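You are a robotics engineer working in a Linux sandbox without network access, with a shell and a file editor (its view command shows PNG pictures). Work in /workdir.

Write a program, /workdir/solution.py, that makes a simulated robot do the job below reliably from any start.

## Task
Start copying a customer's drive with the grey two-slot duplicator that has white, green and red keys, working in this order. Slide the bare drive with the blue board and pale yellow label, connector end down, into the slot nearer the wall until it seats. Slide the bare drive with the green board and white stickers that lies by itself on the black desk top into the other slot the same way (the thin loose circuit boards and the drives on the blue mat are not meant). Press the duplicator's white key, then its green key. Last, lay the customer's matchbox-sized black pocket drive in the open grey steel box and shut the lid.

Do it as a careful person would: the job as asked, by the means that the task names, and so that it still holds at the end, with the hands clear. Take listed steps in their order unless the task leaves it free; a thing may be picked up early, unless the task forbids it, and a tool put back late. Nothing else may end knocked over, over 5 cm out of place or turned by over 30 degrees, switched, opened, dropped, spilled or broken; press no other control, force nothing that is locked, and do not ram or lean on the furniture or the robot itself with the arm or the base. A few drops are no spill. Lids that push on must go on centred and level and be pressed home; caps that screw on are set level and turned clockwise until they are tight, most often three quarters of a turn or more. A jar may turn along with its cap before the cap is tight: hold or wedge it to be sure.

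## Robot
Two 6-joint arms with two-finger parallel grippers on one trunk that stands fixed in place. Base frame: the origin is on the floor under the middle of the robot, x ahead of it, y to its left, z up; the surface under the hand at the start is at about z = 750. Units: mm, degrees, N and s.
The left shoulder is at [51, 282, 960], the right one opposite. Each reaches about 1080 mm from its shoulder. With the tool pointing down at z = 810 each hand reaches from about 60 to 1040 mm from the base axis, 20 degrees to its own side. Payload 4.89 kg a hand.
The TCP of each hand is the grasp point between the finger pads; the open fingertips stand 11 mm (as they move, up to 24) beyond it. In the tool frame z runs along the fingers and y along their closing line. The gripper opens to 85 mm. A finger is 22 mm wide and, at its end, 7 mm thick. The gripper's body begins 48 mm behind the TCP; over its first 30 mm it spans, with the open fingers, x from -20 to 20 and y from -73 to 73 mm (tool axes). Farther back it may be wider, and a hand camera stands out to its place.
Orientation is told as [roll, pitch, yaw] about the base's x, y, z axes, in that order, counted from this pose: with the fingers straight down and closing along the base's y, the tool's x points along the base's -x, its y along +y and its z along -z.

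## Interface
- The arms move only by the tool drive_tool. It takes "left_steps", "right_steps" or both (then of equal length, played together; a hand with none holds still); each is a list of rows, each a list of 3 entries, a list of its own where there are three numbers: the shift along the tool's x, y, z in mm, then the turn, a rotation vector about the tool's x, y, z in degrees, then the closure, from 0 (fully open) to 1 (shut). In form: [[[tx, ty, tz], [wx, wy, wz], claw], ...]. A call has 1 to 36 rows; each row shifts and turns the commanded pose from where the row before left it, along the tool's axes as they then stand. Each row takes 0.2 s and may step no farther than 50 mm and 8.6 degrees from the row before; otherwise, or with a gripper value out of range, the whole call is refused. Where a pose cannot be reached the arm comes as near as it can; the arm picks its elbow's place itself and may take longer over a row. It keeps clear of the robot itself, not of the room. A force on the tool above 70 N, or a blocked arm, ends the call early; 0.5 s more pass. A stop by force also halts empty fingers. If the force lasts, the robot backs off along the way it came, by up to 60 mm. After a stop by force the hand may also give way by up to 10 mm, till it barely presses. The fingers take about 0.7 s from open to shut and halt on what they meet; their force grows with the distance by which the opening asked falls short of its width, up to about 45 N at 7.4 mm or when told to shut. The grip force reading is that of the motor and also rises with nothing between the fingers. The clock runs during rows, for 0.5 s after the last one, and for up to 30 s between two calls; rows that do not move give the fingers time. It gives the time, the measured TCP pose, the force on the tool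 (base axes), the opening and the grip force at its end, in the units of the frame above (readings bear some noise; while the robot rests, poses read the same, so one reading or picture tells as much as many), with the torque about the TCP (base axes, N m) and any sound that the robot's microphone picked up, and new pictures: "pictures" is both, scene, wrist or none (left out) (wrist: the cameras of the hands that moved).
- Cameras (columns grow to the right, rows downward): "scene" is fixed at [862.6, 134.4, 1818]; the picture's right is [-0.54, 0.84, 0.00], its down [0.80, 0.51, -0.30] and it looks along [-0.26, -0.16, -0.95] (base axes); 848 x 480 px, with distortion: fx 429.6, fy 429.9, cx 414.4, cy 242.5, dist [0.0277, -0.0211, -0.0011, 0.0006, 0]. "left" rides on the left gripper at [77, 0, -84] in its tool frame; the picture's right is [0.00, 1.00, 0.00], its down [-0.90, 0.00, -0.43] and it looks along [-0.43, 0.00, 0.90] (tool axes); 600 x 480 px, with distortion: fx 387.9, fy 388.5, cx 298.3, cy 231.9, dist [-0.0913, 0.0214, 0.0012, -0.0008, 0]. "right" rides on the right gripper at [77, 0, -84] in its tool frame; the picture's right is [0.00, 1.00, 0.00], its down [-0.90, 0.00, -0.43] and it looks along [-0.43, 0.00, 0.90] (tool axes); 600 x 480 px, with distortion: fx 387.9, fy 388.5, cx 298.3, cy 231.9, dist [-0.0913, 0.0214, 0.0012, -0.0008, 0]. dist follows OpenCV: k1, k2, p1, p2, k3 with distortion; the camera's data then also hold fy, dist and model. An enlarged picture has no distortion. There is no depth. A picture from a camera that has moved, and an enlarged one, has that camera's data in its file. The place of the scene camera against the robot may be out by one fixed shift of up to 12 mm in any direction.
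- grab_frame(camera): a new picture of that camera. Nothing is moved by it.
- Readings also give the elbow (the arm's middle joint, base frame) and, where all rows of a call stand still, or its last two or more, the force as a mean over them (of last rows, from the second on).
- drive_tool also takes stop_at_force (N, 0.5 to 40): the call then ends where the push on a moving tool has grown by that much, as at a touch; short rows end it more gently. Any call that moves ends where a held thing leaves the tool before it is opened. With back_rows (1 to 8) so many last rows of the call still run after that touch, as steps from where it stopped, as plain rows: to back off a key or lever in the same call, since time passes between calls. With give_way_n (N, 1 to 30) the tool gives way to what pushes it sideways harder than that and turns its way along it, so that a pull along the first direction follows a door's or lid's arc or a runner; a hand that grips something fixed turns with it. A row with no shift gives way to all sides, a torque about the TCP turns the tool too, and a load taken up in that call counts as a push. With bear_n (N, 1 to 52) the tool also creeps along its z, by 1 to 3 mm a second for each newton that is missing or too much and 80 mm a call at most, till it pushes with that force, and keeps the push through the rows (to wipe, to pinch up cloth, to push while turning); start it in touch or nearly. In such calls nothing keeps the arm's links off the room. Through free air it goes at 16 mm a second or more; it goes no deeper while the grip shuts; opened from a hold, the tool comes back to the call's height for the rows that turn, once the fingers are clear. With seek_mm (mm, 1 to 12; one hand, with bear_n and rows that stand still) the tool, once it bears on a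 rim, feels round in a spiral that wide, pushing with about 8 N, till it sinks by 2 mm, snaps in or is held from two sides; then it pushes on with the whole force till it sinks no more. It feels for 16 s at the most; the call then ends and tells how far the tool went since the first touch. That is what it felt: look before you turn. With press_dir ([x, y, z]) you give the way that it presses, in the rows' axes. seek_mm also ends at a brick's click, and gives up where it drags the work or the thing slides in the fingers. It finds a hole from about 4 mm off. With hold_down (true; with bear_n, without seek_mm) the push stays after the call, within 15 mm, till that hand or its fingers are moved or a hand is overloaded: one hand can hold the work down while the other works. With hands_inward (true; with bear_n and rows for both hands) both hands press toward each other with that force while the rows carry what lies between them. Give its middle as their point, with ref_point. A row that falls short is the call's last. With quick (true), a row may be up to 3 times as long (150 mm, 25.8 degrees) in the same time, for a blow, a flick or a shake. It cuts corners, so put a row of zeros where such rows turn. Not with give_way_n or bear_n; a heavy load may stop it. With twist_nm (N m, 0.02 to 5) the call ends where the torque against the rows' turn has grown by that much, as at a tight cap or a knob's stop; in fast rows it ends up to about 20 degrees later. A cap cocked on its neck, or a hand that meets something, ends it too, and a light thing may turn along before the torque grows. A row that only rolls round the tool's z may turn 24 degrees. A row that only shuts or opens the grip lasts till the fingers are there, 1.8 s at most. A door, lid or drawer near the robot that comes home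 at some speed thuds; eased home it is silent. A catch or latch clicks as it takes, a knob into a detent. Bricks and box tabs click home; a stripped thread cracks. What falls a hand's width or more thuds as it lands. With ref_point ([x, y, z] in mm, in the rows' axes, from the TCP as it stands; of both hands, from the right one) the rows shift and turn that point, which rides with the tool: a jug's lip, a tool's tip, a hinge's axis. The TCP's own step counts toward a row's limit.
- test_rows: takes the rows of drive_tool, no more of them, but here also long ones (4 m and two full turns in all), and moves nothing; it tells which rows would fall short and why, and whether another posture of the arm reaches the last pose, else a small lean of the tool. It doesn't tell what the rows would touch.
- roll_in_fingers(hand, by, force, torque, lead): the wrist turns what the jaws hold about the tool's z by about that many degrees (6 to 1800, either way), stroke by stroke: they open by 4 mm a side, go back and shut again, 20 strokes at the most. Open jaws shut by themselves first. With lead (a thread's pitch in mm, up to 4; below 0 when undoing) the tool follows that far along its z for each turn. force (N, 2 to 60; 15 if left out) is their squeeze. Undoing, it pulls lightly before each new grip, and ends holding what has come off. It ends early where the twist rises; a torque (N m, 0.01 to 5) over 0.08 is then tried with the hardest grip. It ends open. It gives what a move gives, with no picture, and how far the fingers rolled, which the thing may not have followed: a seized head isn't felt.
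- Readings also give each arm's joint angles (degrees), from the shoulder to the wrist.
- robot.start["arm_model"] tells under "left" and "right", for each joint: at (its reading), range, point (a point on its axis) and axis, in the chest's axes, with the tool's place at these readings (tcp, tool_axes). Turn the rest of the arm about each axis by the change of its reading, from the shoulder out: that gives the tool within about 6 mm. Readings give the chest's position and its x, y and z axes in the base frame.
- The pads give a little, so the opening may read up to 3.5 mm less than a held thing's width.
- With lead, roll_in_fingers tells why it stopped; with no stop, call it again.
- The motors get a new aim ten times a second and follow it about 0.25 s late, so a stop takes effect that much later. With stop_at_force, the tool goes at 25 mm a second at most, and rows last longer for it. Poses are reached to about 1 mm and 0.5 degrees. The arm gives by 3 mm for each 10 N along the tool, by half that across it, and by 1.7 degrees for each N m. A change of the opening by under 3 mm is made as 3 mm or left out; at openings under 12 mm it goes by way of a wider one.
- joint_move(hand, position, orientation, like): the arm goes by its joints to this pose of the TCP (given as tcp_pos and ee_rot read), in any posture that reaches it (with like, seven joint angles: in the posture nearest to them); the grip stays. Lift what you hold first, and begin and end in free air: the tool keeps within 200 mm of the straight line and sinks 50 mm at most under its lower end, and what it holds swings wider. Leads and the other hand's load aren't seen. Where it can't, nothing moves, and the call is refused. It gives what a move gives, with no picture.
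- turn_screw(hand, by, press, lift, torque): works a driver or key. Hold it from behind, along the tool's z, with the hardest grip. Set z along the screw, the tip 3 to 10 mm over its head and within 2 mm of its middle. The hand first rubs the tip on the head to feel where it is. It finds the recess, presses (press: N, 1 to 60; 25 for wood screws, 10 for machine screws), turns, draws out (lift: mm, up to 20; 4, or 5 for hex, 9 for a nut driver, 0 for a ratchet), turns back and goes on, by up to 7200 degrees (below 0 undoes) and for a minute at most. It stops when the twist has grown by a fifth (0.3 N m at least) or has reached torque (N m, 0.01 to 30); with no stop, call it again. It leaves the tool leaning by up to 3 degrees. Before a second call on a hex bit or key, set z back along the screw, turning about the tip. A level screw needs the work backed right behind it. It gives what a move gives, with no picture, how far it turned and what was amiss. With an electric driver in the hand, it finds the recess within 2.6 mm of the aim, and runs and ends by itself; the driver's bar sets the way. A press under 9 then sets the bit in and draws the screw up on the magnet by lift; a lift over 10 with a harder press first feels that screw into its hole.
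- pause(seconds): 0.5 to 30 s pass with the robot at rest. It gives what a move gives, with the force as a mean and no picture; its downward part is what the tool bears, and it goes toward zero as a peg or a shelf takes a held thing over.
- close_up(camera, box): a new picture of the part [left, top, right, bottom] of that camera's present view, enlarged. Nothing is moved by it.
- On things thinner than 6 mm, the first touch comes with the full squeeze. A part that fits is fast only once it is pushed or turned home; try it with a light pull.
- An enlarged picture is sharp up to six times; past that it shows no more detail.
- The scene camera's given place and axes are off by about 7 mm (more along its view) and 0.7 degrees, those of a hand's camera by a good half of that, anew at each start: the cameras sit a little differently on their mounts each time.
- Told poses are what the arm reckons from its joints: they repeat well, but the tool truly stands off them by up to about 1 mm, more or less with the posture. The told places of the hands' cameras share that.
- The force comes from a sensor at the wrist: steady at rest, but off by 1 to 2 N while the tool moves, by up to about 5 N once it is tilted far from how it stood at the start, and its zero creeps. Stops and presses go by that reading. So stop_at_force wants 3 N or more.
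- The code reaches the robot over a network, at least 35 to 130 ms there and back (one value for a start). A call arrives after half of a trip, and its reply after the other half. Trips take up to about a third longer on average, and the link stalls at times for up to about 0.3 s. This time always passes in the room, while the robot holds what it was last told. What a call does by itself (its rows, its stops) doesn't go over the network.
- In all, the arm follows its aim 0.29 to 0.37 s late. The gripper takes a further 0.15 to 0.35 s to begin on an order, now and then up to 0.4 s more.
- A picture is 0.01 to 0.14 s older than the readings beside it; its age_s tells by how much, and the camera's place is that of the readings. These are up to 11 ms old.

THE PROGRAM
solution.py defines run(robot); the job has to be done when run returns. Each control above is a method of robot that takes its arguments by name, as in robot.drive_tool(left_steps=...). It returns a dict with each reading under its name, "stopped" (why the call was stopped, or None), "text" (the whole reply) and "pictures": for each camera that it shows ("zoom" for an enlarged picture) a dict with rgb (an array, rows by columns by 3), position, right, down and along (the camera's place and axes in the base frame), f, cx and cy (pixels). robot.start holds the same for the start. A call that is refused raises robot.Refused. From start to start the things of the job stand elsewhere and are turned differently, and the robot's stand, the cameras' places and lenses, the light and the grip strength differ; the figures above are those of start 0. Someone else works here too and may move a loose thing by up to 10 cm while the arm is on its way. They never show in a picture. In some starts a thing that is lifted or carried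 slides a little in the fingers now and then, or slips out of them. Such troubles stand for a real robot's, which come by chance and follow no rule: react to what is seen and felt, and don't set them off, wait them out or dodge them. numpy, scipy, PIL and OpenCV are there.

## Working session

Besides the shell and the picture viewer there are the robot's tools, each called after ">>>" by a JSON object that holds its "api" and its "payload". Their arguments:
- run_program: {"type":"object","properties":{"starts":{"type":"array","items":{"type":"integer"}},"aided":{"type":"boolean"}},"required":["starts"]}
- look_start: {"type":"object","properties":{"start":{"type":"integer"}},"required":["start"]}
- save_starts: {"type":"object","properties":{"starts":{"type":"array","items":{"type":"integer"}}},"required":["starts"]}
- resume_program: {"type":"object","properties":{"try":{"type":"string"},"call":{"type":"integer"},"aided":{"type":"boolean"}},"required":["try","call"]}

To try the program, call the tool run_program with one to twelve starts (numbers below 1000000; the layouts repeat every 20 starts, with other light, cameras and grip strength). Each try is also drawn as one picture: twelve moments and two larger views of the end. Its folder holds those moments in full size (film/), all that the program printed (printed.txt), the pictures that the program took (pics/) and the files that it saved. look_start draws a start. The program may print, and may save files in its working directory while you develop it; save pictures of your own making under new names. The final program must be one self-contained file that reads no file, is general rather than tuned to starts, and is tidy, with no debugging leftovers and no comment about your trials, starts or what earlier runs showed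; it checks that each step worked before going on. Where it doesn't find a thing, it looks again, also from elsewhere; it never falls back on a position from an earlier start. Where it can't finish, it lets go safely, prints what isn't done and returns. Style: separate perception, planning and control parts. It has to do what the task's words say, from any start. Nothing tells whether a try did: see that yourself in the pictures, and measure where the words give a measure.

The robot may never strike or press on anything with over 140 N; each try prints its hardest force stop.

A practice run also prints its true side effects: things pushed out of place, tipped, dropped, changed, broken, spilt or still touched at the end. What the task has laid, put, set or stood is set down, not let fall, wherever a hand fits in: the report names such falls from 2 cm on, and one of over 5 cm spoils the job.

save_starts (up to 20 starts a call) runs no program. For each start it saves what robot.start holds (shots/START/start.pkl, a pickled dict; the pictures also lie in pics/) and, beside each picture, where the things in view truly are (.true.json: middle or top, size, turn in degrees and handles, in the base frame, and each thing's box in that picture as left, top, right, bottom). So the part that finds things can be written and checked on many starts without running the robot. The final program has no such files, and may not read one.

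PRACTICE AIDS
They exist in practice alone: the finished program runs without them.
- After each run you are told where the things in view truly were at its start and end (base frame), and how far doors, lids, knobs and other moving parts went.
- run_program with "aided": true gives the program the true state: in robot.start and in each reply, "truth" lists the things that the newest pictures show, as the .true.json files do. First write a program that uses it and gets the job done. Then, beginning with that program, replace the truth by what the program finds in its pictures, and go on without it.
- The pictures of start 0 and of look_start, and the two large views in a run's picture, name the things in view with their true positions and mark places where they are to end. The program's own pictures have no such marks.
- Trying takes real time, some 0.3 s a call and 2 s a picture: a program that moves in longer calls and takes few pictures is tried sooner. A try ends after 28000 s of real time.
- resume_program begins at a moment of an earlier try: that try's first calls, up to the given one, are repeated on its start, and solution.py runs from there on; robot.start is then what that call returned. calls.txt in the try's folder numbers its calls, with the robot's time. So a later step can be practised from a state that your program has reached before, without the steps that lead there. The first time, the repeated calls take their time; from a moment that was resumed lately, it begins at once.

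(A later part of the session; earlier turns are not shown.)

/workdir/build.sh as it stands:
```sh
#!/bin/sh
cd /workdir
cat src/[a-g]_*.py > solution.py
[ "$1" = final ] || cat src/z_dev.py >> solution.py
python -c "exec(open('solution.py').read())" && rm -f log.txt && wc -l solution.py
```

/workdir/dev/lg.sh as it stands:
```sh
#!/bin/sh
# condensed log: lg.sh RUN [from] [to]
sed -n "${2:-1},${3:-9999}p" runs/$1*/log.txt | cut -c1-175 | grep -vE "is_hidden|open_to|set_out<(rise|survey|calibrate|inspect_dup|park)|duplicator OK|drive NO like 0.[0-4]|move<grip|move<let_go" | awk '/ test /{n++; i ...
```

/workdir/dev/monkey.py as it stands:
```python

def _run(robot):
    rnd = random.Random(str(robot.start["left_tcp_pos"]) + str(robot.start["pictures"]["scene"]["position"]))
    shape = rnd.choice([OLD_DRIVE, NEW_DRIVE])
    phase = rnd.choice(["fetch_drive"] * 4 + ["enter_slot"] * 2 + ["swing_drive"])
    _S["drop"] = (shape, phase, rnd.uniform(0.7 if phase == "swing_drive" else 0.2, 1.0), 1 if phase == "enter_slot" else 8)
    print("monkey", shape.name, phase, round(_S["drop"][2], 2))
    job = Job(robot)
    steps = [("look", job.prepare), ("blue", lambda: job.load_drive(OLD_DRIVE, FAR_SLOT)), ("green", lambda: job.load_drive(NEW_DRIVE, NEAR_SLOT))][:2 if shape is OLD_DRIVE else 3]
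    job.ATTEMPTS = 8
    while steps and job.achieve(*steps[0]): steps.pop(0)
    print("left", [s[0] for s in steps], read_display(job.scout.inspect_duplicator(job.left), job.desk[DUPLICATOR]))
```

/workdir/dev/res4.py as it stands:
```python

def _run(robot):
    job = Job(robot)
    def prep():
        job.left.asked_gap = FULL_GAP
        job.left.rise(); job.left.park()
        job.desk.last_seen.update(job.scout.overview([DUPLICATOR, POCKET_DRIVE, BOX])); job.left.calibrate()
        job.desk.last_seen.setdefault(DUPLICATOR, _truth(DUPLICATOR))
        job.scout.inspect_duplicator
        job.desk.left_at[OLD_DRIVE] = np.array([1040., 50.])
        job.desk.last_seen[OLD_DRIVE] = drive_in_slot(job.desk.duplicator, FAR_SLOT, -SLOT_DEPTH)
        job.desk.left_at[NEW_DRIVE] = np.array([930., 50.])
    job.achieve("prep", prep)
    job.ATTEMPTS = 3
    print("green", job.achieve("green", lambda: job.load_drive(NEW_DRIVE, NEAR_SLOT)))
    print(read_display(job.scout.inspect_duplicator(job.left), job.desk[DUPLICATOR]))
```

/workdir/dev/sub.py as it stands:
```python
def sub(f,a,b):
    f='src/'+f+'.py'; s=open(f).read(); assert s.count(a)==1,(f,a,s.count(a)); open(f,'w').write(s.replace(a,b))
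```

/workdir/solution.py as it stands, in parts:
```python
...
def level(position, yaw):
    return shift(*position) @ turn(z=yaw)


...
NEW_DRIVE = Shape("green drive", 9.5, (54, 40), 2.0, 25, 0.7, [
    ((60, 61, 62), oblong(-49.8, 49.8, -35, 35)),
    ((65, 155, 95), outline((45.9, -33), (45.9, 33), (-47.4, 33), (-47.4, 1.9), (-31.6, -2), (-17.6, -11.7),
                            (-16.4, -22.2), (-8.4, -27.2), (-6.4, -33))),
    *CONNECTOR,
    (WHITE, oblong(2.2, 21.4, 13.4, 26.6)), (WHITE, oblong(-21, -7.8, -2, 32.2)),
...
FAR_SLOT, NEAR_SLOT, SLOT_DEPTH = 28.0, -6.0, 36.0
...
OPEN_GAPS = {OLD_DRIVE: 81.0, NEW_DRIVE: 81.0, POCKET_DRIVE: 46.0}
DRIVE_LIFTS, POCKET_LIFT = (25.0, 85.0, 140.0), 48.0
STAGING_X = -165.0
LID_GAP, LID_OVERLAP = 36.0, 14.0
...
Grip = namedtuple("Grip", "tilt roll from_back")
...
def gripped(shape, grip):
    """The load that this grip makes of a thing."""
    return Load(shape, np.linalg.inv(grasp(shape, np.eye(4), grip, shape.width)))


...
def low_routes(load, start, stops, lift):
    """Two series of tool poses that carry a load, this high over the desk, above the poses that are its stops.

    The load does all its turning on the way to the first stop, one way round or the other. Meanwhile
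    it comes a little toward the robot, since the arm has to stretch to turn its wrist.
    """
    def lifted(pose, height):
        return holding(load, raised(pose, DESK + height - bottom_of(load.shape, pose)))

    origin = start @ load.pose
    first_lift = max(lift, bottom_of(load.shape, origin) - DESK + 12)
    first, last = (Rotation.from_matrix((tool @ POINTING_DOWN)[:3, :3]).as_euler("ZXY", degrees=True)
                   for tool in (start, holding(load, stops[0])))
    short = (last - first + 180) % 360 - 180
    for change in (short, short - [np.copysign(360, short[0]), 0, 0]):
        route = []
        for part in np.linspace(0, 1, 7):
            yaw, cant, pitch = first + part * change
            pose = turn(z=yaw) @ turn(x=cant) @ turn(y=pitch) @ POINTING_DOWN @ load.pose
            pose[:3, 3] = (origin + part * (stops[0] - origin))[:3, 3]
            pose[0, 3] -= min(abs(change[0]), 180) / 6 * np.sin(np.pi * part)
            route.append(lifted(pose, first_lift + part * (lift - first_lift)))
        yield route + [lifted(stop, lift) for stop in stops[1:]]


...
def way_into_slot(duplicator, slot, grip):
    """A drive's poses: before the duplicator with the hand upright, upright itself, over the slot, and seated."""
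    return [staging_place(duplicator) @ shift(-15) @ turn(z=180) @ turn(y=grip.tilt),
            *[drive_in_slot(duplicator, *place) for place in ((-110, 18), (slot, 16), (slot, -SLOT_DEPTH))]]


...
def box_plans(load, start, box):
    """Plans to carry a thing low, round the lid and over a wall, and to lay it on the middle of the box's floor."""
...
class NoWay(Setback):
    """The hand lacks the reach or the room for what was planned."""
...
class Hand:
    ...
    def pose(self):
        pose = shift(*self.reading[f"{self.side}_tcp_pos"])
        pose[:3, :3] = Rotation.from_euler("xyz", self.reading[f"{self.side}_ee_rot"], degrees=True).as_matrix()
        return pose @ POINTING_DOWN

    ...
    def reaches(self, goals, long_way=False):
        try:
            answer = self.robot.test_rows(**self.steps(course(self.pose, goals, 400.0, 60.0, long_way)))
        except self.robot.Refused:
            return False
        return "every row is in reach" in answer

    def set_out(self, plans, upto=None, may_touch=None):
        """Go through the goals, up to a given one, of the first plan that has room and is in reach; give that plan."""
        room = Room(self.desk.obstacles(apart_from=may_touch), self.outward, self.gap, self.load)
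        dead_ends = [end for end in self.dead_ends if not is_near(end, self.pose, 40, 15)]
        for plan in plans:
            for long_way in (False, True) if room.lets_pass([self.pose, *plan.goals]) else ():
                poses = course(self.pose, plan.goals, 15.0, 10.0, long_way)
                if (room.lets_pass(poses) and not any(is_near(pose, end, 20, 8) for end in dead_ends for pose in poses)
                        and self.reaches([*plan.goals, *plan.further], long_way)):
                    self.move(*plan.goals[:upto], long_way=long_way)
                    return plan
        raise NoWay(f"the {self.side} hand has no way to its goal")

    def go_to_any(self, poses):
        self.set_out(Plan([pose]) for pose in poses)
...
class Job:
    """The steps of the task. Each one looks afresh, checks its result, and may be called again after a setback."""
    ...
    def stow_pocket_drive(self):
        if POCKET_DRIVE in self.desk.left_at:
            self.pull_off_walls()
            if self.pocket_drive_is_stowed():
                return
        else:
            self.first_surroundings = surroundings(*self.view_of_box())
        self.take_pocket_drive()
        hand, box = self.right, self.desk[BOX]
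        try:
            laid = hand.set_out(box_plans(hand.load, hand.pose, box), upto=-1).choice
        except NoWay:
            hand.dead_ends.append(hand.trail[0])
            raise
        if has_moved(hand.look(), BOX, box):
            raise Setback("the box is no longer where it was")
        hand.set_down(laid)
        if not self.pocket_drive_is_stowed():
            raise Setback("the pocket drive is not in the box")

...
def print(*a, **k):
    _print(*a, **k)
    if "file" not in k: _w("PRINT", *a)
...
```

```bash
cd /workdir && dev/lg.sh 049 | head -150
```

```text
    p2 pocket drive OK like 0.69 sup 0.80 shown 1.00 err [-4.5 -7.3  0.7  0.   0.   0. ]
    p4 steel box OK like 0.54 sup 0.68 shown 1.00 err [  1.6 -10.2  14.   -0.3  -0.1 179.9]
     calibrate_mount -> [ 1.9  0.3  5.2  0.1  0.3 -0.3]
    p12 green drive OK like 0.87 sup 0.80 shown 1.00 mid [939.6  49.6 788. ] X [-42.4   0.1 -38.6] Z [-38.6   0.3  42.4] true ([939.0, 50.0, 787.0], -90.0, 43)
#36 test row 4 (row 4: joint 3 at its end (1 is at the shoulder); short by 10.0 mm and 0.0 
   ...24 tests
#62 t376 l move<set_out<take n7 [879.1  50.1 816.7] [  0.  -42.3  -0.2] F [ 0.5 -0.1 -0.9] gap 81.3 0.0 
    p13 green drive NO like -0.06 sup 0.15 shown 1.00 mid [1097.    45.4  755.3] X [-57.2   3.4   0. ] Z [ 0.  -0.  57.3] true ([939.0, 50.0, 787.0], -90.0, 43)
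     green drive Grip(tilt=0, roll=180, from_back=False)
#64 t383 l feel<grip<_grip n24 [929.7  49.4 798.5] [ -0.3 -42.6  -0.5] F [ 0.4 -0.2 -0.4] gap 81.3 0.1 
#65 t386 l grip<_grip<take n5 [929.6  49.2 798.7] [ -0.3 -42.7  -0.4] F [ 0.   0.1 -0.2] gap 70.0 23.9 
#66 t387 l move<take<rearrange n3 [929.6  49.3 809.8] [ -0.3 -42.6  -0.5] F [ 0.  -0.3 -1.9] gap 70.0 24.5 
#67 test row 4, 5, 6, 7, 8 (row 4: joint 3 at its end (1 is at the shoulder); short by 2.0 
   ...6 tests
PRINT Setback while trying to green: the left hand has no way to its goal
#73 t389 l move<put_back<free_hands n4 [929.8  49.3 814.3] [ -0.3 -42.6  -0.5] F [ 0.3 -0.1 -1.1] gap 70.0 24.2 
#74 t392 l feel<put_back<free_hands n12 [929.8  48.9 798.7] [ -0.4 -42.8  -0.4] F [-0.1  0.9  7. ] gap 70.0 24.6 
    p14 green drive NO like -0.01 sup 0.16 shown 0.60 mid [1016.6   53.2  826.4] X [ -0.1  -0.  -57.3] Z [-57.3   0.2   0.1] true ([939.0, 49.0, 787.0], -90.0, 43)
    p15 green drive OK like 0.86 sup 0.80 shown 1.00 mid [939.   48.5 788.7] X [-41.7   0.1 -39.3] Z [-39.3  -0.3  41.7] true ([939.0, 49.0, 787.0], -90.0, 43)
#89 t414 l move<set_out<take n6 [903.5  47.6 853.6] [ 0.1 -8.1  0.1] F [ 0.6 -0.4  0.6] gap 81.3 0.0 
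    p16 green drive OK like 0.83 sup 0.91 shown 1.00 mid [939.3  48.7 787.6] X [-42.2   0.2 -38.8] Z [-38.8   0.   42.2] true ([939.0, 49.0, 787.0], -90.0, 43)
     green drive Grip(tilt=35, roll=180, from_back=False)
#91 t422 l feel<grip<_grip n25 [936.5  48.9 807.3] [ 0.4 -7.8  0.1] F [ 0.1 -0.5  0.5] gap 81.3 0.1 
#92 t424 l grip<_grip<take n5 [936.5  48.9 807.3] [ 0.3 -7.7 -0.5] F [ 0.  -0.2  0.3] gap 70.0 24.1 
#93 t426 l move<take<fetch_drive n3 [935.2  48.7 819.6] [ 0.4 -7.8 -0.4] F [ 1.2  0.3 -0.8] gap 70.0 24.1 
#94 test row 1 (row 1: joint 3 at its end (1 is at the shoulder); short by 13.0 mm and 0.0 
   ...6 tests
PRINT Setback while trying to green: the left hand has no way to its goal
#100 t428 l move<put_back<free_hands n4 [935.3  48.7 819.7] [ 0.4 -7.8 -0.4] F [ 1.6  0.2 -0.8] gap 70.0 24.0  left hand out of reach, approached as far as the arm can: row 1 
#101 t430 l feel<put_back<free_hands n10 [936.8  49.1 807.4] [ 0.3 -7.9 -0.4] F [-1.3  0.6  1. ] M [0. 8. 3.] gap 70.0 23.9 STOP in row 10 (left hand): the force on the tool c
#104 test row 1 (row 1: joint 3 at its end (1 is at the shoulder); short by 124.0 mm and 0.0
   ...2 tests
    p17 green drive NO like -0.03 sup 0.13 shown 0.60 mid [1015.4   49.8  827.7] X [  0.8  -0.2 -57.3] Z [-57.3   0.1  -0.8] true ([939.0, 49.0, 787.0], -90.0, 43)
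    p18 green drive OK like 0.87 sup 0.82 shown 1.00 mid [938.9  48.2 788.9] X [-41.6   0.2 -39.4] Z [-39.4  -0.8  41.6] true ([939.0, 49.0, 787.0], -90.0, 43)
#118 t452 l move<set_out<take n5 [902.4  47.5 853. ] [ 0.8 -8.4 -0.1] F [0.3 0.1 0. ] gap 81.3 0.0 
    p19 green drive OK like 0.83 sup 0.90 shown 1.00 mid [939.3  48.3 787.8] X [-42.2   0.2 -38.8] Z [-38.8   0.2  42.2] true ([939.0, 49.0, 787.0], -90.0, 43)
     green drive Grip(tilt=35, roll=180, from_back=False)
#120 t459 l feel<grip<_grip n25 [936.2  48.2 808.2] [ 0.  -7.8  0. ] F [ 0.6 -0.3  0.7] gap 81.3 0.1 
#121 t461 l grip<_grip<take n5 [936.1  48.3 808.3] [-0.4 -7.5  0.1] F [ 1.  -0.   0.7] gap 69.5 23.8 
#122 t463 l move<take<fetch_drive n2 [935.7  48.4 819.6] [-0.4 -7.6  0.1] F [ 0.8 -0.4 -0.7] gap 69.5 24.1 
#124 t465 l move<set_out<swing_drive n7 [843.4  49.4 828.8] [-0.2  0.2  0.1] F [ 1.5 -0.1 -0.2] gap 69.5 24.9 
    p20 green drive OK like 0.81 sup 0.94 shown 0.94 mid [844.   49.7 808.1] X [-47.2   0.3 -32.5] Z [-32.5   0.2  47.2] true ([843.0, 50.0, 808.0], -90.0, 35)
     slid [-0.  -0.2 -0.   0.1 -0.3  0.1]
#126 t470 l move<fetch_drive<load_drive n15 [996.1  50.2 886.1] [ -0.9 -55.3   1. ] F [ 0.5  0.5 -2. ] gap 69.5 24.1 
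    p21 green drive OK like 0.77 sup 0.94 shown 0.94 mid [1014.4   50.3  874.4] X [  0.4  -0.1 -57.3] Z [-57.3  -0.2  -0.4] true ([1013.0, 51.0, 874.0], -90.0, 90)
     slid [ 0.1  0.4 -0.9 -0.   0.3 -0. ]
#128 t472 l move<enter_slot<load_drive n1 [997.   50.1 876.8] [ -0.4 -54.9   0.6] F [ 0.9  0.2 -1.5] gap 69.5 24.7 
#129 t473 l move<enter_slot<load_drive n1 [996.5  49.3 874.1] [ -0.4 -54.8   0.1] F [ 0.3  0.5 -1.8] gap 69.5 23.8 
#130 t477 l feel<enter_slot<load_drive n15 [995.9  49.2 859.6] [ -0.9 -55.    0.8] F [ 1.   0.4 -1.6] gap 69.5 24.4 
#131 t480 l feel<push_home<load_drive n10 [995.9  48.5 840.4] [ -0.9 -55.    0.8] F [ 0.2  0.2 -1.5] gap 69.5 24.5 
#132 t484 l feel<push_home<load_drive n25 [996.   48.5 834.3] [ -0.8 -55.3   0.7] F [ 1.7 -0.2  0.2] M [  5. -12.  -4.] gap 69.5 23.6 STOP in row 17 (left hand): the force on 
    p22 green drive OK like 0.86 sup 0.83 shown 0.54 mid [1013.2   48.6  822.9] X [ -3.4   0.3 -57.2] Z [-57.2   0.2   3.4] true ([1013.0, 49.0, 822.0], -90.0, 90)
PRINT green True
     read_display -> STANDBY
PRINT STANDBY
```

```bash
cd /workdir && cat dev/sub.py && python - <<'E'
exec(open('dev/sub.py').read())
sub('e_plan','''DRIVE_LIFTS, POCKET_LIFT = (25.0, 85.0, 140.0), 48.0
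''','''DRIVE_LIFTS, POCKET_LIFT, DRAW_BACK = (25.0, 85.0, 140.0), 48.0, 50.0
''')
sub('e_plan','''    """Two series of tool poses that carry a load, this high over the desk, above the poses that are its stops.

    The load does all its turning on the way to the first stop, one way round or the other. Meanwhile
    it comes a little toward the robot, since the arm has to stretch to turn its wrist.
    """''','''    """Series of tool poses that carry a load, this high over the desk, above the poses that are its stops.

    The load does all its turning on the way to the first stop, one way round or the other. Meanwhile it comes
    a little toward the robot, since the arm has to stretch to turn its wrist; the later routes draw it back at once.
    """''')
sub('e_plan','''    for change in (short, short - [np.copysign(360, short[0]), 0, 0]):
''','''    for back, change in itertools.product((0, DRAW_BACK), (short, short - [np.copysign(360, short[0]), 0, 0])):
''')
sub('e_plan','''            pose[0, 3] -= min(abs(change[0]), 180) / 6 * np.sin(np.pi * part)
''','''            pose[0, 3] -= min(abs(change[0]), 180) / 6 * np.sin(np.pi * part) + back * (1 - part ** 2)
''')
sub('f_hand','''                    return plan
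        raise NoWay(''','''                    return plan
        if self.load:
            self.dead_ends.append(self.trail[0])
        raise NoWay(''')
sub('g_job','''        try:
            laid = hand.set_out(box_plans(hand.load, hand.pose, box), upto=-1).choice
        except NoWay:
            hand.dead_ends.append(hand.trail[0])
            raise
''','''        laid = hand.set_out(box_plans(hand.load, hand.pose, box), upto=-1).choice
''')
E
awk 'length>120' src/[a-g]*.py; grep -n "set_out\|go_to_any" src/[fg]*.py | cut -c1-150; ./build.sh; cat dev/res4.py >> solution.py
```

```text
def sub(f,a,b):
    f='src/'+f+'.py'; s=open(f).read(); assert s.count(a)==1,(f,a,s.count(a)); open(f,'w').write(s.replace(a,b))
src/f_hand.py:137:    def set_out(self, plans, upto=None, may_touch=None):
src/f_hand.py:152:    def go_to_any(self, poses):
src/f_hand.py:153:        self.set_out(Plan([pose]) for pose in poses)
src/f_hand.py:160:                self.go_to_any([above, shift(-100) @ above, at_height(self.pose @ shift(z=-150), height)])
src/f_hand.py:166:        self.go_to_any(shift(420, 420 * self.outward, height) @ tool_axes() for height in (1120, 1060))
src/f_hand.py:188:                    self.go_to_any([post])
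src/f_hand.py:201:        self.set_out(Plan([at_height(post, TRAVEL_HEIGHT), post]) for post in posts)
src/g_job.py:91:            hand.set_out(Plan([at_height(post, height), post])
src/g_job.py:120:        hand.go_to_any(box_lookouts(self.desk[BOX]))
src/g_job.py:156:        grip, onward = hand.set_out(plans, upto=2).choice
src/g_job.py:176:        touch, end = hand.set_out(plans, upto=2, may_touch=shape).further
src/g_job.py:184:        hand.set_out(Plan(route, further) for lift in DRIVE_LIFTS
src/g_job.py:231:        grip, _ = hand.set_out(plans, upto=2).choice
src/g_job.py:343:        laid = hand.set_out(box_plans(hand.load, hand.pose, box), upto=-1).choice
src/g_job.py:356:        first, *arc, last, free, clear = hand.set_out(lid_plans(self.desk[BOX], angle)).further
1843 solution.py
```

>>> {"api": "resume_program", "payload": {"try": "048_start700", "call": 172, "aided": true}}

```text
start 700: the program ran to its end; ended at 409 s after 61 calls; force stops 0; side effects: none; picture: runs/050_start700/film.png
truly, at the start (base frame, mm): old customer drive middle [850.0, 50.0, 755.0], turned 90.0 degrees; duplicator's source bay top [1048.0, 50.0, 772.0], turned -90.0 degrees; new blank drive middle [690.0, 90.0, 755.0], turned 90.0 degrees; duplicator's target bay top [1014.0, 50.0, 772.0], turned -90.0 degrees; duplicator power key middle [985.0, 94.0, 809.0], slid to -0.0 (shut 0.0, open 2.0); duplicator clone key middle [985.0, 50.0, 809.0], slid to -0.0 (shut 0.0, open 2.0); small pocket drive middle [854.0, -140.0, 755.0], turned -90.0 degrees; steel drive box top [420.0, -107.0, 753.0], turned 176.0 degrees; steel box lid middle [414.0, -195.0, 854.0], turned to 110.0 degrees (shut 0.0, open 110.0); box lock screw middle [408.0, -208.0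, 898.0], turned to -0.0 degrees (shut 0.0, open 90.0); black adapter plug middle [545.0, 244.0, 754.0], turned -160.0 degrees; black rubber bumper middle [620.0, 180.0, 753.0], turned -60.0 degrees; black rubber bumper middle [632.0, 158.0, 753.0], turned 10.0 degrees; free grey cable end middle [677.0, 245.0, 753.0], turned 172.0 degrees; mouse menu button middle [625.0, 422.0, 787.0], slid to -0.0 (shut 0.0, open 1.0); second grey cable end middle [712.0, 245.0, 753.0], turned -170.0 degrees
truly, at the end (base frame, mm): old customer drive middle [1048.0, 50.0, 822.0], turned -90.0 degrees; duplicator's source bay top [1048.0, 50.0, 772.0], turned -90.0 degrees; new blank drive middle [1013.0, 50.0, 822.0], turned -90.0 degrees; duplicator's target bay top [1014.0, 50.0, 772.0], turned -90.0 degrees; duplicator power key middle [985.0, 94.0, 809.0], slid to -0.0 (shut 0.0, open 2.0); duplicator clone key middle [985.0, 50.0, 809.0], slid to -0.0 (shut 0.0, open 2.0); small pocket drive middle [854.0, -140.0, 755.0], turned -90.0 degrees; steel drive box top [420.0, -107.0, 753.0], turned 176.0 degrees; steel box lid middle [414.0, -195.0, 854.0], turned to 110.0 degrees (shut 0.0, open 110.0); duplicator erase key middle [985.0, 6.0, 809.0], slid to -0.0 (shut 0.0, open 2.0); drive duplicator middle [1020.0, 50.0, 779.0], turned -90.0 degrees; stray screw middle [960.0, -55.0, 752.0], turned -15.0 degrees; loose blue drive board middle [935.0, 182.0, 751.0], turned -114.0 degrees; stray screw middle [810.0, -25.0, 752.0], turned -70.0 degrees; loose green drive board middle [1025.0, -95.0, 751.0], turned -22.0 degrees; amber tape roll middle [825.0, 190.0, 759.0], turned -90.0 degrees
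truly, parts that move: duplicator power key slides from 0 (shut) to 2 (open) mm: -0 at the start, -0 to -0 on the way, -0 at the end; duplicator clone key slides from 0 (shut) to 2 (open) mm: -0 at the start, -0 to -0 on the way, -0 at the end; steel box lid turns from 0 (shut) to 110 (open) degrees: 110 at the start, 110 to 110 on the way, 110 at the end; box lock screw turns from 0 (shut) to 90 (open) degrees: -0 at the start, -0 to -0 on the way, -0 at the end; mouse menu button slides from 0 (shut) to 1 (open) mm: -0 at the start, -0 to -0 on the way, -0 at the end; duplicator erase key slides from 0 (shut) to 2 (open) mm: -0 at the start, -0 to -0 on the way, -0 at the end; bottom left small parts cabinet drawer slides from 0 (shut) to 125 (open) mm: 0 at the start, 0 to 0 on the way, 0 at the end; kitchen scale tare button slides from 0 (shut) to 2 (open) mm: -0 at the start, -0 to -0 on the way, -0 at the end
green True
STANDBY
```

```bash
cd /workdir && dev/lg.sh 050 | head -80
```

```text
    p2 pocket drive OK like 0.69 sup 0.80 shown 1.00 err [-4.6 -7.3  0.8  0.   0.   0. ]
    p4 steel box OK like 0.54 sup 0.68 shown 1.00 err [  1.7 -10.3  13.8  -0.4  -0.1 179.9]
     calibrate_mount -> [ 2.2  0.9  6.1  0.3  0.3 -0.4]
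    p12 green drive OK like 0.86 sup 0.82 shown 1.00 mid [939.6  49.8 787.3] X [-41.8   0.1 -39.2] Z [-39.2   0.4  41.8] true ([939.0, 50.0, 787.0], -90.0, 43)
#37 t367 l move<set_out<take n5 [904.5  50.8 851.9] [-0.4 -7.9 -0.1] F [ 0.6 -0.4  0.1] gap 81.3 0.1 
    p13 green drive OK like 0.83 sup 0.91 shown 1.00 mid [940.1  49.9 787.1] X [-42.2   0.  -38.7] Z [-38.7   0.3  42.2] true ([939.0, 50.0, 787.0], -90.0, 43)
     green drive Grip(tilt=35, roll=180, from_back=False)
#39 t375 l feel<grip<_grip n25 [937.5  49.6 807.1] [-0.1 -7.6 -0.1] F [0.4 0.1 0.5] gap 81.3 0.1 
#40 t377 l grip<_grip<take n5 [937.1  49.8 807.7] [-0.1 -7.6 -0.1] F [ 0.7 -0.2  1.6] gap 69.5 23.4 
#41 t378 l move<take<fetch_drive n2 [936.7  50.  818.9] [-0.2 -7.7 -0.1] F [ 0.5 -0.5 -1.2] gap 69.5 23.6 
#43 t380 l move<set_out<swing_drive n7 [844.9  48.5 829.1] [ 0.4 -0.2 -0.2] F [ 0.7 -0.5 -0.6] gap 69.5 24.1 
    p14 green drive OK like 0.80 sup 0.94 shown 0.94 mid [844.9  48.7 807.9] X [-47.1   0.4 -32.7] Z [-32.7  -0.1  47.1] true ([844.0, 49.0, 808.0], -90.0, 35)
     slid [ 0.6  0.3  0.  -0.1 -0.3  0. ]
#45 t385 l move<fetch_drive<load_drive n15 [997.9  50.3 884.9] [ -0.2 -55.3   0.4] F [ 0.   0.1 -2.1] gap 69.5 24.0 
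    p15 green drive OK like 0.77 sup 0.92 shown 0.95 mid [1015.9   50.8  873.2] X [  0.   -0.1 -57.3] Z [-57.3  -0.2  -0. ] true ([1014.0, 51.0, 872.0], -90.0, 90)
     slid [-0.3 -0.4 -0.8 -0.   0.1  0. ]
#47 t388 l move<enter_slot<load_drive n1 [997.3  49.4 877.6] [ -0.2 -55.3   0.4] F [ 0.5 -0.1 -1.2] gap 69.5 23.6 
#48 t388 l move<enter_slot<load_drive n1 [997.1  49.6 874.4] [ -0.2 -55.3   0.4] F [ 0.3  0.4 -1.7] gap 69.5 24.0 
#49 t392 l feel<enter_slot<load_drive n15 [997.   49.3 860. ] [  1.  -55.1  -0.6] F [ 0.8  0.1 -1.8] gap 69.5 23.9 
#50 t395 l feel<push_home<load_drive n10 [997.3  49.9 840.6] [  1.  -55.1  -0.6] F [ 0.8 -0.5 -1.2] gap 69.5 24.4 
#51 t399 l feel<push_home<load_drive n25 [996.9  49.8 835. ] [  0.7 -55.6  -0.5] F [1.3 0.  0.1] M [-10. -16.  -3.] gap 69.5 23.8 STOP in row 17 (left hand): the force on the 
    p16 green drive OK like 0.86 sup 0.82 shown 0.54 mid [1013.    50.4  822.3] X [ -3.9   0.2 -57.2] Z [-57.2   0.2   3.9] true ([1013.0, 50.0, 822.0], -90.0, 90)
PRINT green True
     read_display -> STANDBY
PRINT STANDBY
```

```bash
cd /workdir && ./build.sh; cat dev/res4.py >> solution.py; cat >> solution.py <<'E'
_lr = low_routes
def low_routes(*a): return list(_lr(*a))[2:]
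E
```

```text
1843 solution.py
```

>>> {"api": "resume_program", "payload": {"try": "048_start700", "call": 172, "aided": true}}

```text
start 700: the program ran to its end; ended at 410 s after 61 calls; force stops 0; side effects: none; picture: runs/051_start700/film.png
truly, at the start (base frame, mm): old customer drive middle [850.0, 50.0, 755.0], turned 90.0 degrees; duplicator's source bay top [1048.0, 50.0, 772.0], turned -90.0 degrees; new blank drive middle [690.0, 90.0, 755.0], turned 90.0 degrees; duplicator's target bay top [1014.0, 50.0, 772.0], turned -90.0 degrees; duplicator power key middle [985.0, 94.0, 809.0], slid to -0.0 (shut 0.0, open 2.0); duplicator clone key middle [985.0, 50.0, 809.0], slid to -0.0 (shut 0.0, open 2.0); small pocket drive middle [854.0, -140.0, 755.0], turned -90.0 degrees; steel drive box top [420.0, -107.0, 753.0], turned 176.0 degrees; steel box lid middle [414.0, -195.0, 854.0], turned to 110.0 degrees (shut 0.0, open 110.0); box lock screw middle [408.0, -208.0, 898.0], turned to -0.0 degrees (shut 0.0, open 90.0); black adapter plug middle [545.0, 244.0, 754.0], turned -160.0 degrees; black rubber bumper middle [620.0, 180.0, 753.0], turned -60.0 degrees; black rubber bumper middle [632.0, 158.0, 753.0], turned 10.0 degrees; free grey cable end middle [677.0, 245.0, 753.0], turned 172.0 degrees; mouse menu button middle [625.0, 422.0, 787.0], slid to -0.0 (shut 0.0, open 1.0); second grey cable end middle [712.0, 245.0, 753.0], turned -170.0 degrees
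truly, at the end (base frame, mm): old customer drive middle [1048.0, 50.0, 822.0], turned -90.0 degrees; duplicator's source bay top [1048.0, 50.0, 772.0], turned -90.0 degrees; new blank drive middle [1013.0, 50.0, 822.0], turned -90.0 degrees; duplicator's target bay top [1014.0, 50.0, 772.0], turned -90.0 degrees; duplicator power key middle [985.0, 94.0, 809.0], slid to -0.0 (shut 0.0, open 2.0); duplicator clone key middle [985.0, 50.0, 809.0], slid to -0.0 (shut 0.0, open 2.0); small pocket drive middle [854.0, -140.0, 755.0], turned -90.0 degrees; steel drive box top [420.0, -107.0, 753.0], turned 176.0 degrees; steel box lid middle [414.0, -195.0, 854.0], turned to 110.0 degrees (shut 0.0, open 110.0); duplicator erase key middle [985.0, 6.0, 809.0], slid to -0.0 (shut 0.0, open 2.0); drive duplicator middle [1020.0, 50.0, 779.0], turned -90.0 degrees; stray screw middle [960.0, -55.0, 752.0], turned -15.0 degrees; loose blue drive board middle [935.0, 182.0, 751.0], turned -114.0 degrees; stray screw middle [810.0, -25.0, 752.0], turned -70.0 degrees; loose green drive board middle [1025.0, -95.0, 751.0], turned -22.0 degrees; amber tape roll middle [825.0, 190.0, 759.0], turned -90.0 degrees
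truly, parts that move: duplicator power key slides from 0 (shut) to 2 (open) mm: -0 at the start, -0 to -0 on the way, -0 at the end; duplicator clone key slides from 0 (shut) to 2 (open) mm: -0 at the start, -0 to -0 on the way, -0 at the end; steel box lid turns from 0 (shut) to 110 (open) degrees: 110 at the start, 110 to 110 on the way, 110 at the end; box lock screw turns from 0 (shut) to 90 (open) degrees: -0 at the start, -0 to -0 on the way, -0 at the end; mouse menu button slides from 0 (shut) to 1 (open) mm: -0 at the start, -0 to -0 on the way, -0 at the end; duplicator erase key slides from 0 (shut) to 2 (open) mm: -0 at the start, -0 to -0 on the way, -0 at the end; bottom left small parts cabinet drawer slides from 0 (shut) to 125 (open) mm: 0 at the start, 0 to 0 on the way, 0 at the end; kitchen scale tare button slides from 0 (shut) to 2 (open) mm: -0 at the start, -0 to -0 on the way, -0 at the end
green True
STANDBY
```

```bash
cd /workdir && dev/lg.sh 051 | sed -n 4,22p
```

```text
    p12 green drive OK like 0.86 sup 0.82 shown 1.00 mid [939.6  49.8 787.7] X [-42.4  -0.  -38.5] Z [-38.5  -0.3  42.4] true ([939.0, 50.0, 787.0], -90.0, 43)
#37 t366 l move<set_out<take n5 [906.5  49.3 853.2] [ 0.1 -7.2  0.2] F [0.  0.2 0.6] gap 81.3 0.0 
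    p13 green drive OK like 0.83 sup 0.92 shown 1.00 mid [939.9  50.  787. ] X [-42.2  -0.  -38.7] Z [-38.7   0.3  42.2] true ([939.0, 50.0, 787.0], -90.0, 43)
     green drive Grip(tilt=35, roll=180, from_back=False)
#39 t373 l feel<grip<_grip n24 [937.3  49.8 807.1] [-0.2 -7.6  0.3] F [0.6 0.3 0.2] gap 81.3 0.1 
#40 t376 l grip<_grip<take n5 [937.7  50.  807.3] [-0.1 -7.7 -0.2] F [-2.1 -0.2  1.3] gap 69.5 23.9 
#41 t378 l move<take<fetch_drive n3 [936.8  50.7 818.7] [-0.2 -7.7 -0.2] F [ 0.4 -0.4 -1. ] gap 69.5 24.1 
#43 t380 l move<set_out<swing_drive n9 [845.9  47.8 828.2] [ 0.2 -0.2  0.2] F [ 0.5 -0.5 -0.1] gap 69.5 24.2 
    p14 green drive OK like 0.80 sup 0.94 shown 0.94 mid [846.1  48.1 807.9] X [-47.   -0.1 -32.8] Z [-32.8  -0.3  47. ] true ([845.0, 48.0, 808.0], -90.0, 35)
     slid [-0.7 -0.2 -0.  -0.1 -0.1 -0. ]
#45 t386 l move<fetch_drive<load_drive n15 [998.5  49.5 885.2] [ -0.2 -55.2   0.3] F [ 0.4 -0.1 -1.6] gap 69.5 24.4 
    p15 green drive OK like 0.77 sup 0.92 shown 0.93 mid [1015.9   49.8  874.2] X [  0.   -0.2 -57.3] Z [-57.3  -0.2  -0. ] true ([1014.0, 50.0, 873.0], -90.0, 90)
     slid [-0.4  0.3 -0.8 -0.1  0.1 -0. ]
#47 t388 l move<enter_slot<load_drive n1 [997.2  49.4 876.8] [ -0.2 -55.2   0.3] F [ 0.7 -0.6 -1.2] gap 69.5 23.6 
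#48 t390 l move<enter_slot<load_drive n1 [998.2  50.2 873.3] [  0.7 -55.   -0.4] F [-0.1 -0.1 -1.5] gap 69.5 24.0 
#49 t393 l feel<enter_slot<load_drive n14 [997.6  50.  860.6] [  0.2 -55.4   0. ] F [ 0.2 -0.1 -1.1] gap 69.5 23.8 
#50 t396 l feel<push_home<load_drive n11 [997.5  50.  839.2] [  0.2 -55.4   0. ] F [ 0.6 -0.4 -1.6] gap 69.5 24.4 
#51 t400 l feel<push_home<load_drive n24 [997.1  50.  834.3] [  0.4 -55.8  -0.1] F [ 1.2 -0.2  0.2] M [-10. -16.  -6.] gap 69.5 23.6 STOP in row 15 (left hand): the force on t
    p16 green drive OK like 0.85 sup 0.83 shown 0.54 mid [1012.7   50.4  822.3] X [ -2.7   0.1 -57.2] Z [-57.2   0.    2.7] true ([1013.0, 50.0, 822.0], -90.0, 91)
```

```bash
cd /workdir && ./build.sh; cat >> solution.py <<'E'
def _run(robot):
    job = Job(robot); hand = job.left; hand.asked_gap = 60
    grip = Grip(35, 180, False); load = gripped(NEW_DRIVE, grip)
    way = way_into_slot(level((1020, 50, 808), 0), NEAR_SLOT, grip)
    for lift in (25, 30, 35, 45, 60, 85):
        print(lift, [hand.reaches(r) for r in low_routes(load, hand.pose, way[:1], lift)])
E
grep -n "" runs/051_start700/calls.txt | sed -n 208,218p
```

```text
1843 solution.py
208:208 364.2 s test_rows
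209:209 366.0 s drive_tool
210:210 366.9 s drive_tool
211:211 373.2 s drive_tool
212:212 375.6 s drive_tool
213:213 377.8 s drive_tool
214:214 377.9 s test_rows
215:215 380.5 s drive_tool
216:216 381.4 s drive_tool
217:217 385.5 s drive_tool
218:218 386.4 s drive_tool
```

>>> {"api": "resume_program", "payload": {"try": "051_start700", "call": 213}}

```text
start 700: the program ran to its end; ended at 381 s after 25 calls; force stops 0; side effects: drive spare is still touched; picture: runs/052_start700/film.png
truly, at the start (base frame, mm): old customer drive middle [850.0, 50.0, 755.0], turned 90.0 degrees; duplicator's source bay top [1048.0, 50.0, 772.0], turned -90.0 degrees; new blank drive middle [690.0, 90.0, 755.0], turned 90.0 degrees; duplicator's target bay top [1014.0, 50.0, 772.0], turned -90.0 degrees; duplicator power key middle [985.0, 94.0, 809.0], slid to -0.0 (shut 0.0, open 2.0); duplicator clone key middle [985.0, 50.0, 809.0], slid to -0.0 (shut 0.0, open 2.0); small pocket drive middle [854.0, -140.0, 755.0], turned -90.0 degrees; steel drive box top [420.0, -107.0, 753.0], turned 176.0 degrees; steel box lid middle [414.0, -195.0, 854.0], turned to 110.0 degrees (shut 0.0, open 110.0); box lock screw middle [408.0, -208.0, 898.0], turned to -0.0 degrees (shut 0.0, open 90.0); black adapter plug middle [545.0, 244.0, 754.0], turned -160.0 degrees; black rubber bumper middle [620.0, 180.0, 753.0], turned -60.0 degrees; black rubber bumper middle [632.0, 158.0, 753.0], turned 10.0 degrees; free grey cable end middle [677.0, 245.0, 753.0], turned 172.0 degrees; mouse menu button middle [625.0, 422.0, 787.0], slid to -0.0 (shut 0.0, open 1.0); second grey cable end middle [712.0, 245.0, 753.0], turned -170.0 degrees
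truly, at the end (base frame, mm): old customer drive middle [1048.0, 50.0, 822.0], turned -90.0 degrees; duplicator's source bay top [1048.0, 50.0, 772.0], turned -90.0 degrees; new blank drive middle [938.0, 51.0, 799.0], turned -90.0 degrees; duplicator's target bay top [1014.0, 50.0, 772.0], turned -90.0 degrees; duplicator power key middle [985.0, 94.0, 809.0], slid to -0.0 (shut 0.0, open 2.0); duplicator clone key middle [985.0, 50.0, 809.0], slid to -0.0 (shut 0.0, open 2.0); small pocket drive middle [854.0, -140.0, 755.0], turned -90.0 degrees; steel drive box top [420.0, -107.0, 753.0], turned 176.0 degrees; steel box lid middle [414.0, -195.0, 854.0], turned to 110.0 degrees (shut 0.0, open 110.0); duplicator erase key middle [985.0, 6.0, 809.0], slid to -0.0 (shut 0.0, open 2.0); drive duplicator middle [1020.0, 50.0, 779.0], turned -90.0 degrees; loose blue drive board middle [935.0, 182.0, 751.0], turned -114.0 degrees; loose green drive board middle [1025.0, -95.0, 751.0], turned -22.0 degrees; job card middle [745.0, -50.0, 750.0], turned -6.0 degrees; spray bottle middle [1040.0, 258.0, 885.0], turned -10.0 degrees; pen pot middle [1140.0, 175.0, 799.0], turned -90.0 degrees
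truly, parts that move: duplicator power key slides from 0 (shut) to 2 (open) mm: -0 at the start, -0 to -0 on the way, -0 at the end; duplicator clone key slides from 0 (shut) to 2 (open) mm: -0 at the start, -0 to -0 on the way, -0 at the end; steel box lid turns from 0 (shut) to 110 (open) degrees: 110 at the start, 110 to 110 on the way, 110 at the end; box lock screw turns from 0 (shut) to 90 (open) degrees: -0 at the start, -0 to -0 on the way, -0 at the end; mouse menu button slides from 0 (shut) to 1 (open) mm: -0 at the start, -0 to -0 on the way, -0 at the end; duplicator erase key slides from 0 (shut) to 2 (open) mm: -0 at the start, -0 to -0 on the way, -0 at the end; bottom left small parts cabinet drawer slides from 0 (shut) to 125 (open) mm: 0 at the start, 0 to 0 on the way, 0 at the end; kitchen scale tare button slides from 0 (shut) to 2 (open) mm: -0 at the start, -0 to -0 on the way, -0 at the end
25 [True, False, True, False]
30 [False, False, True, False]
35 [False, False, True, False]
45 [False, False, True, False]
60 [False, False, True, False]
85 [False, False, True, False]
```

```bash
cd /workdir && ./build.sh; cat dev/monkey.py >> solution.py
```

```text
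1843 solution.py
```

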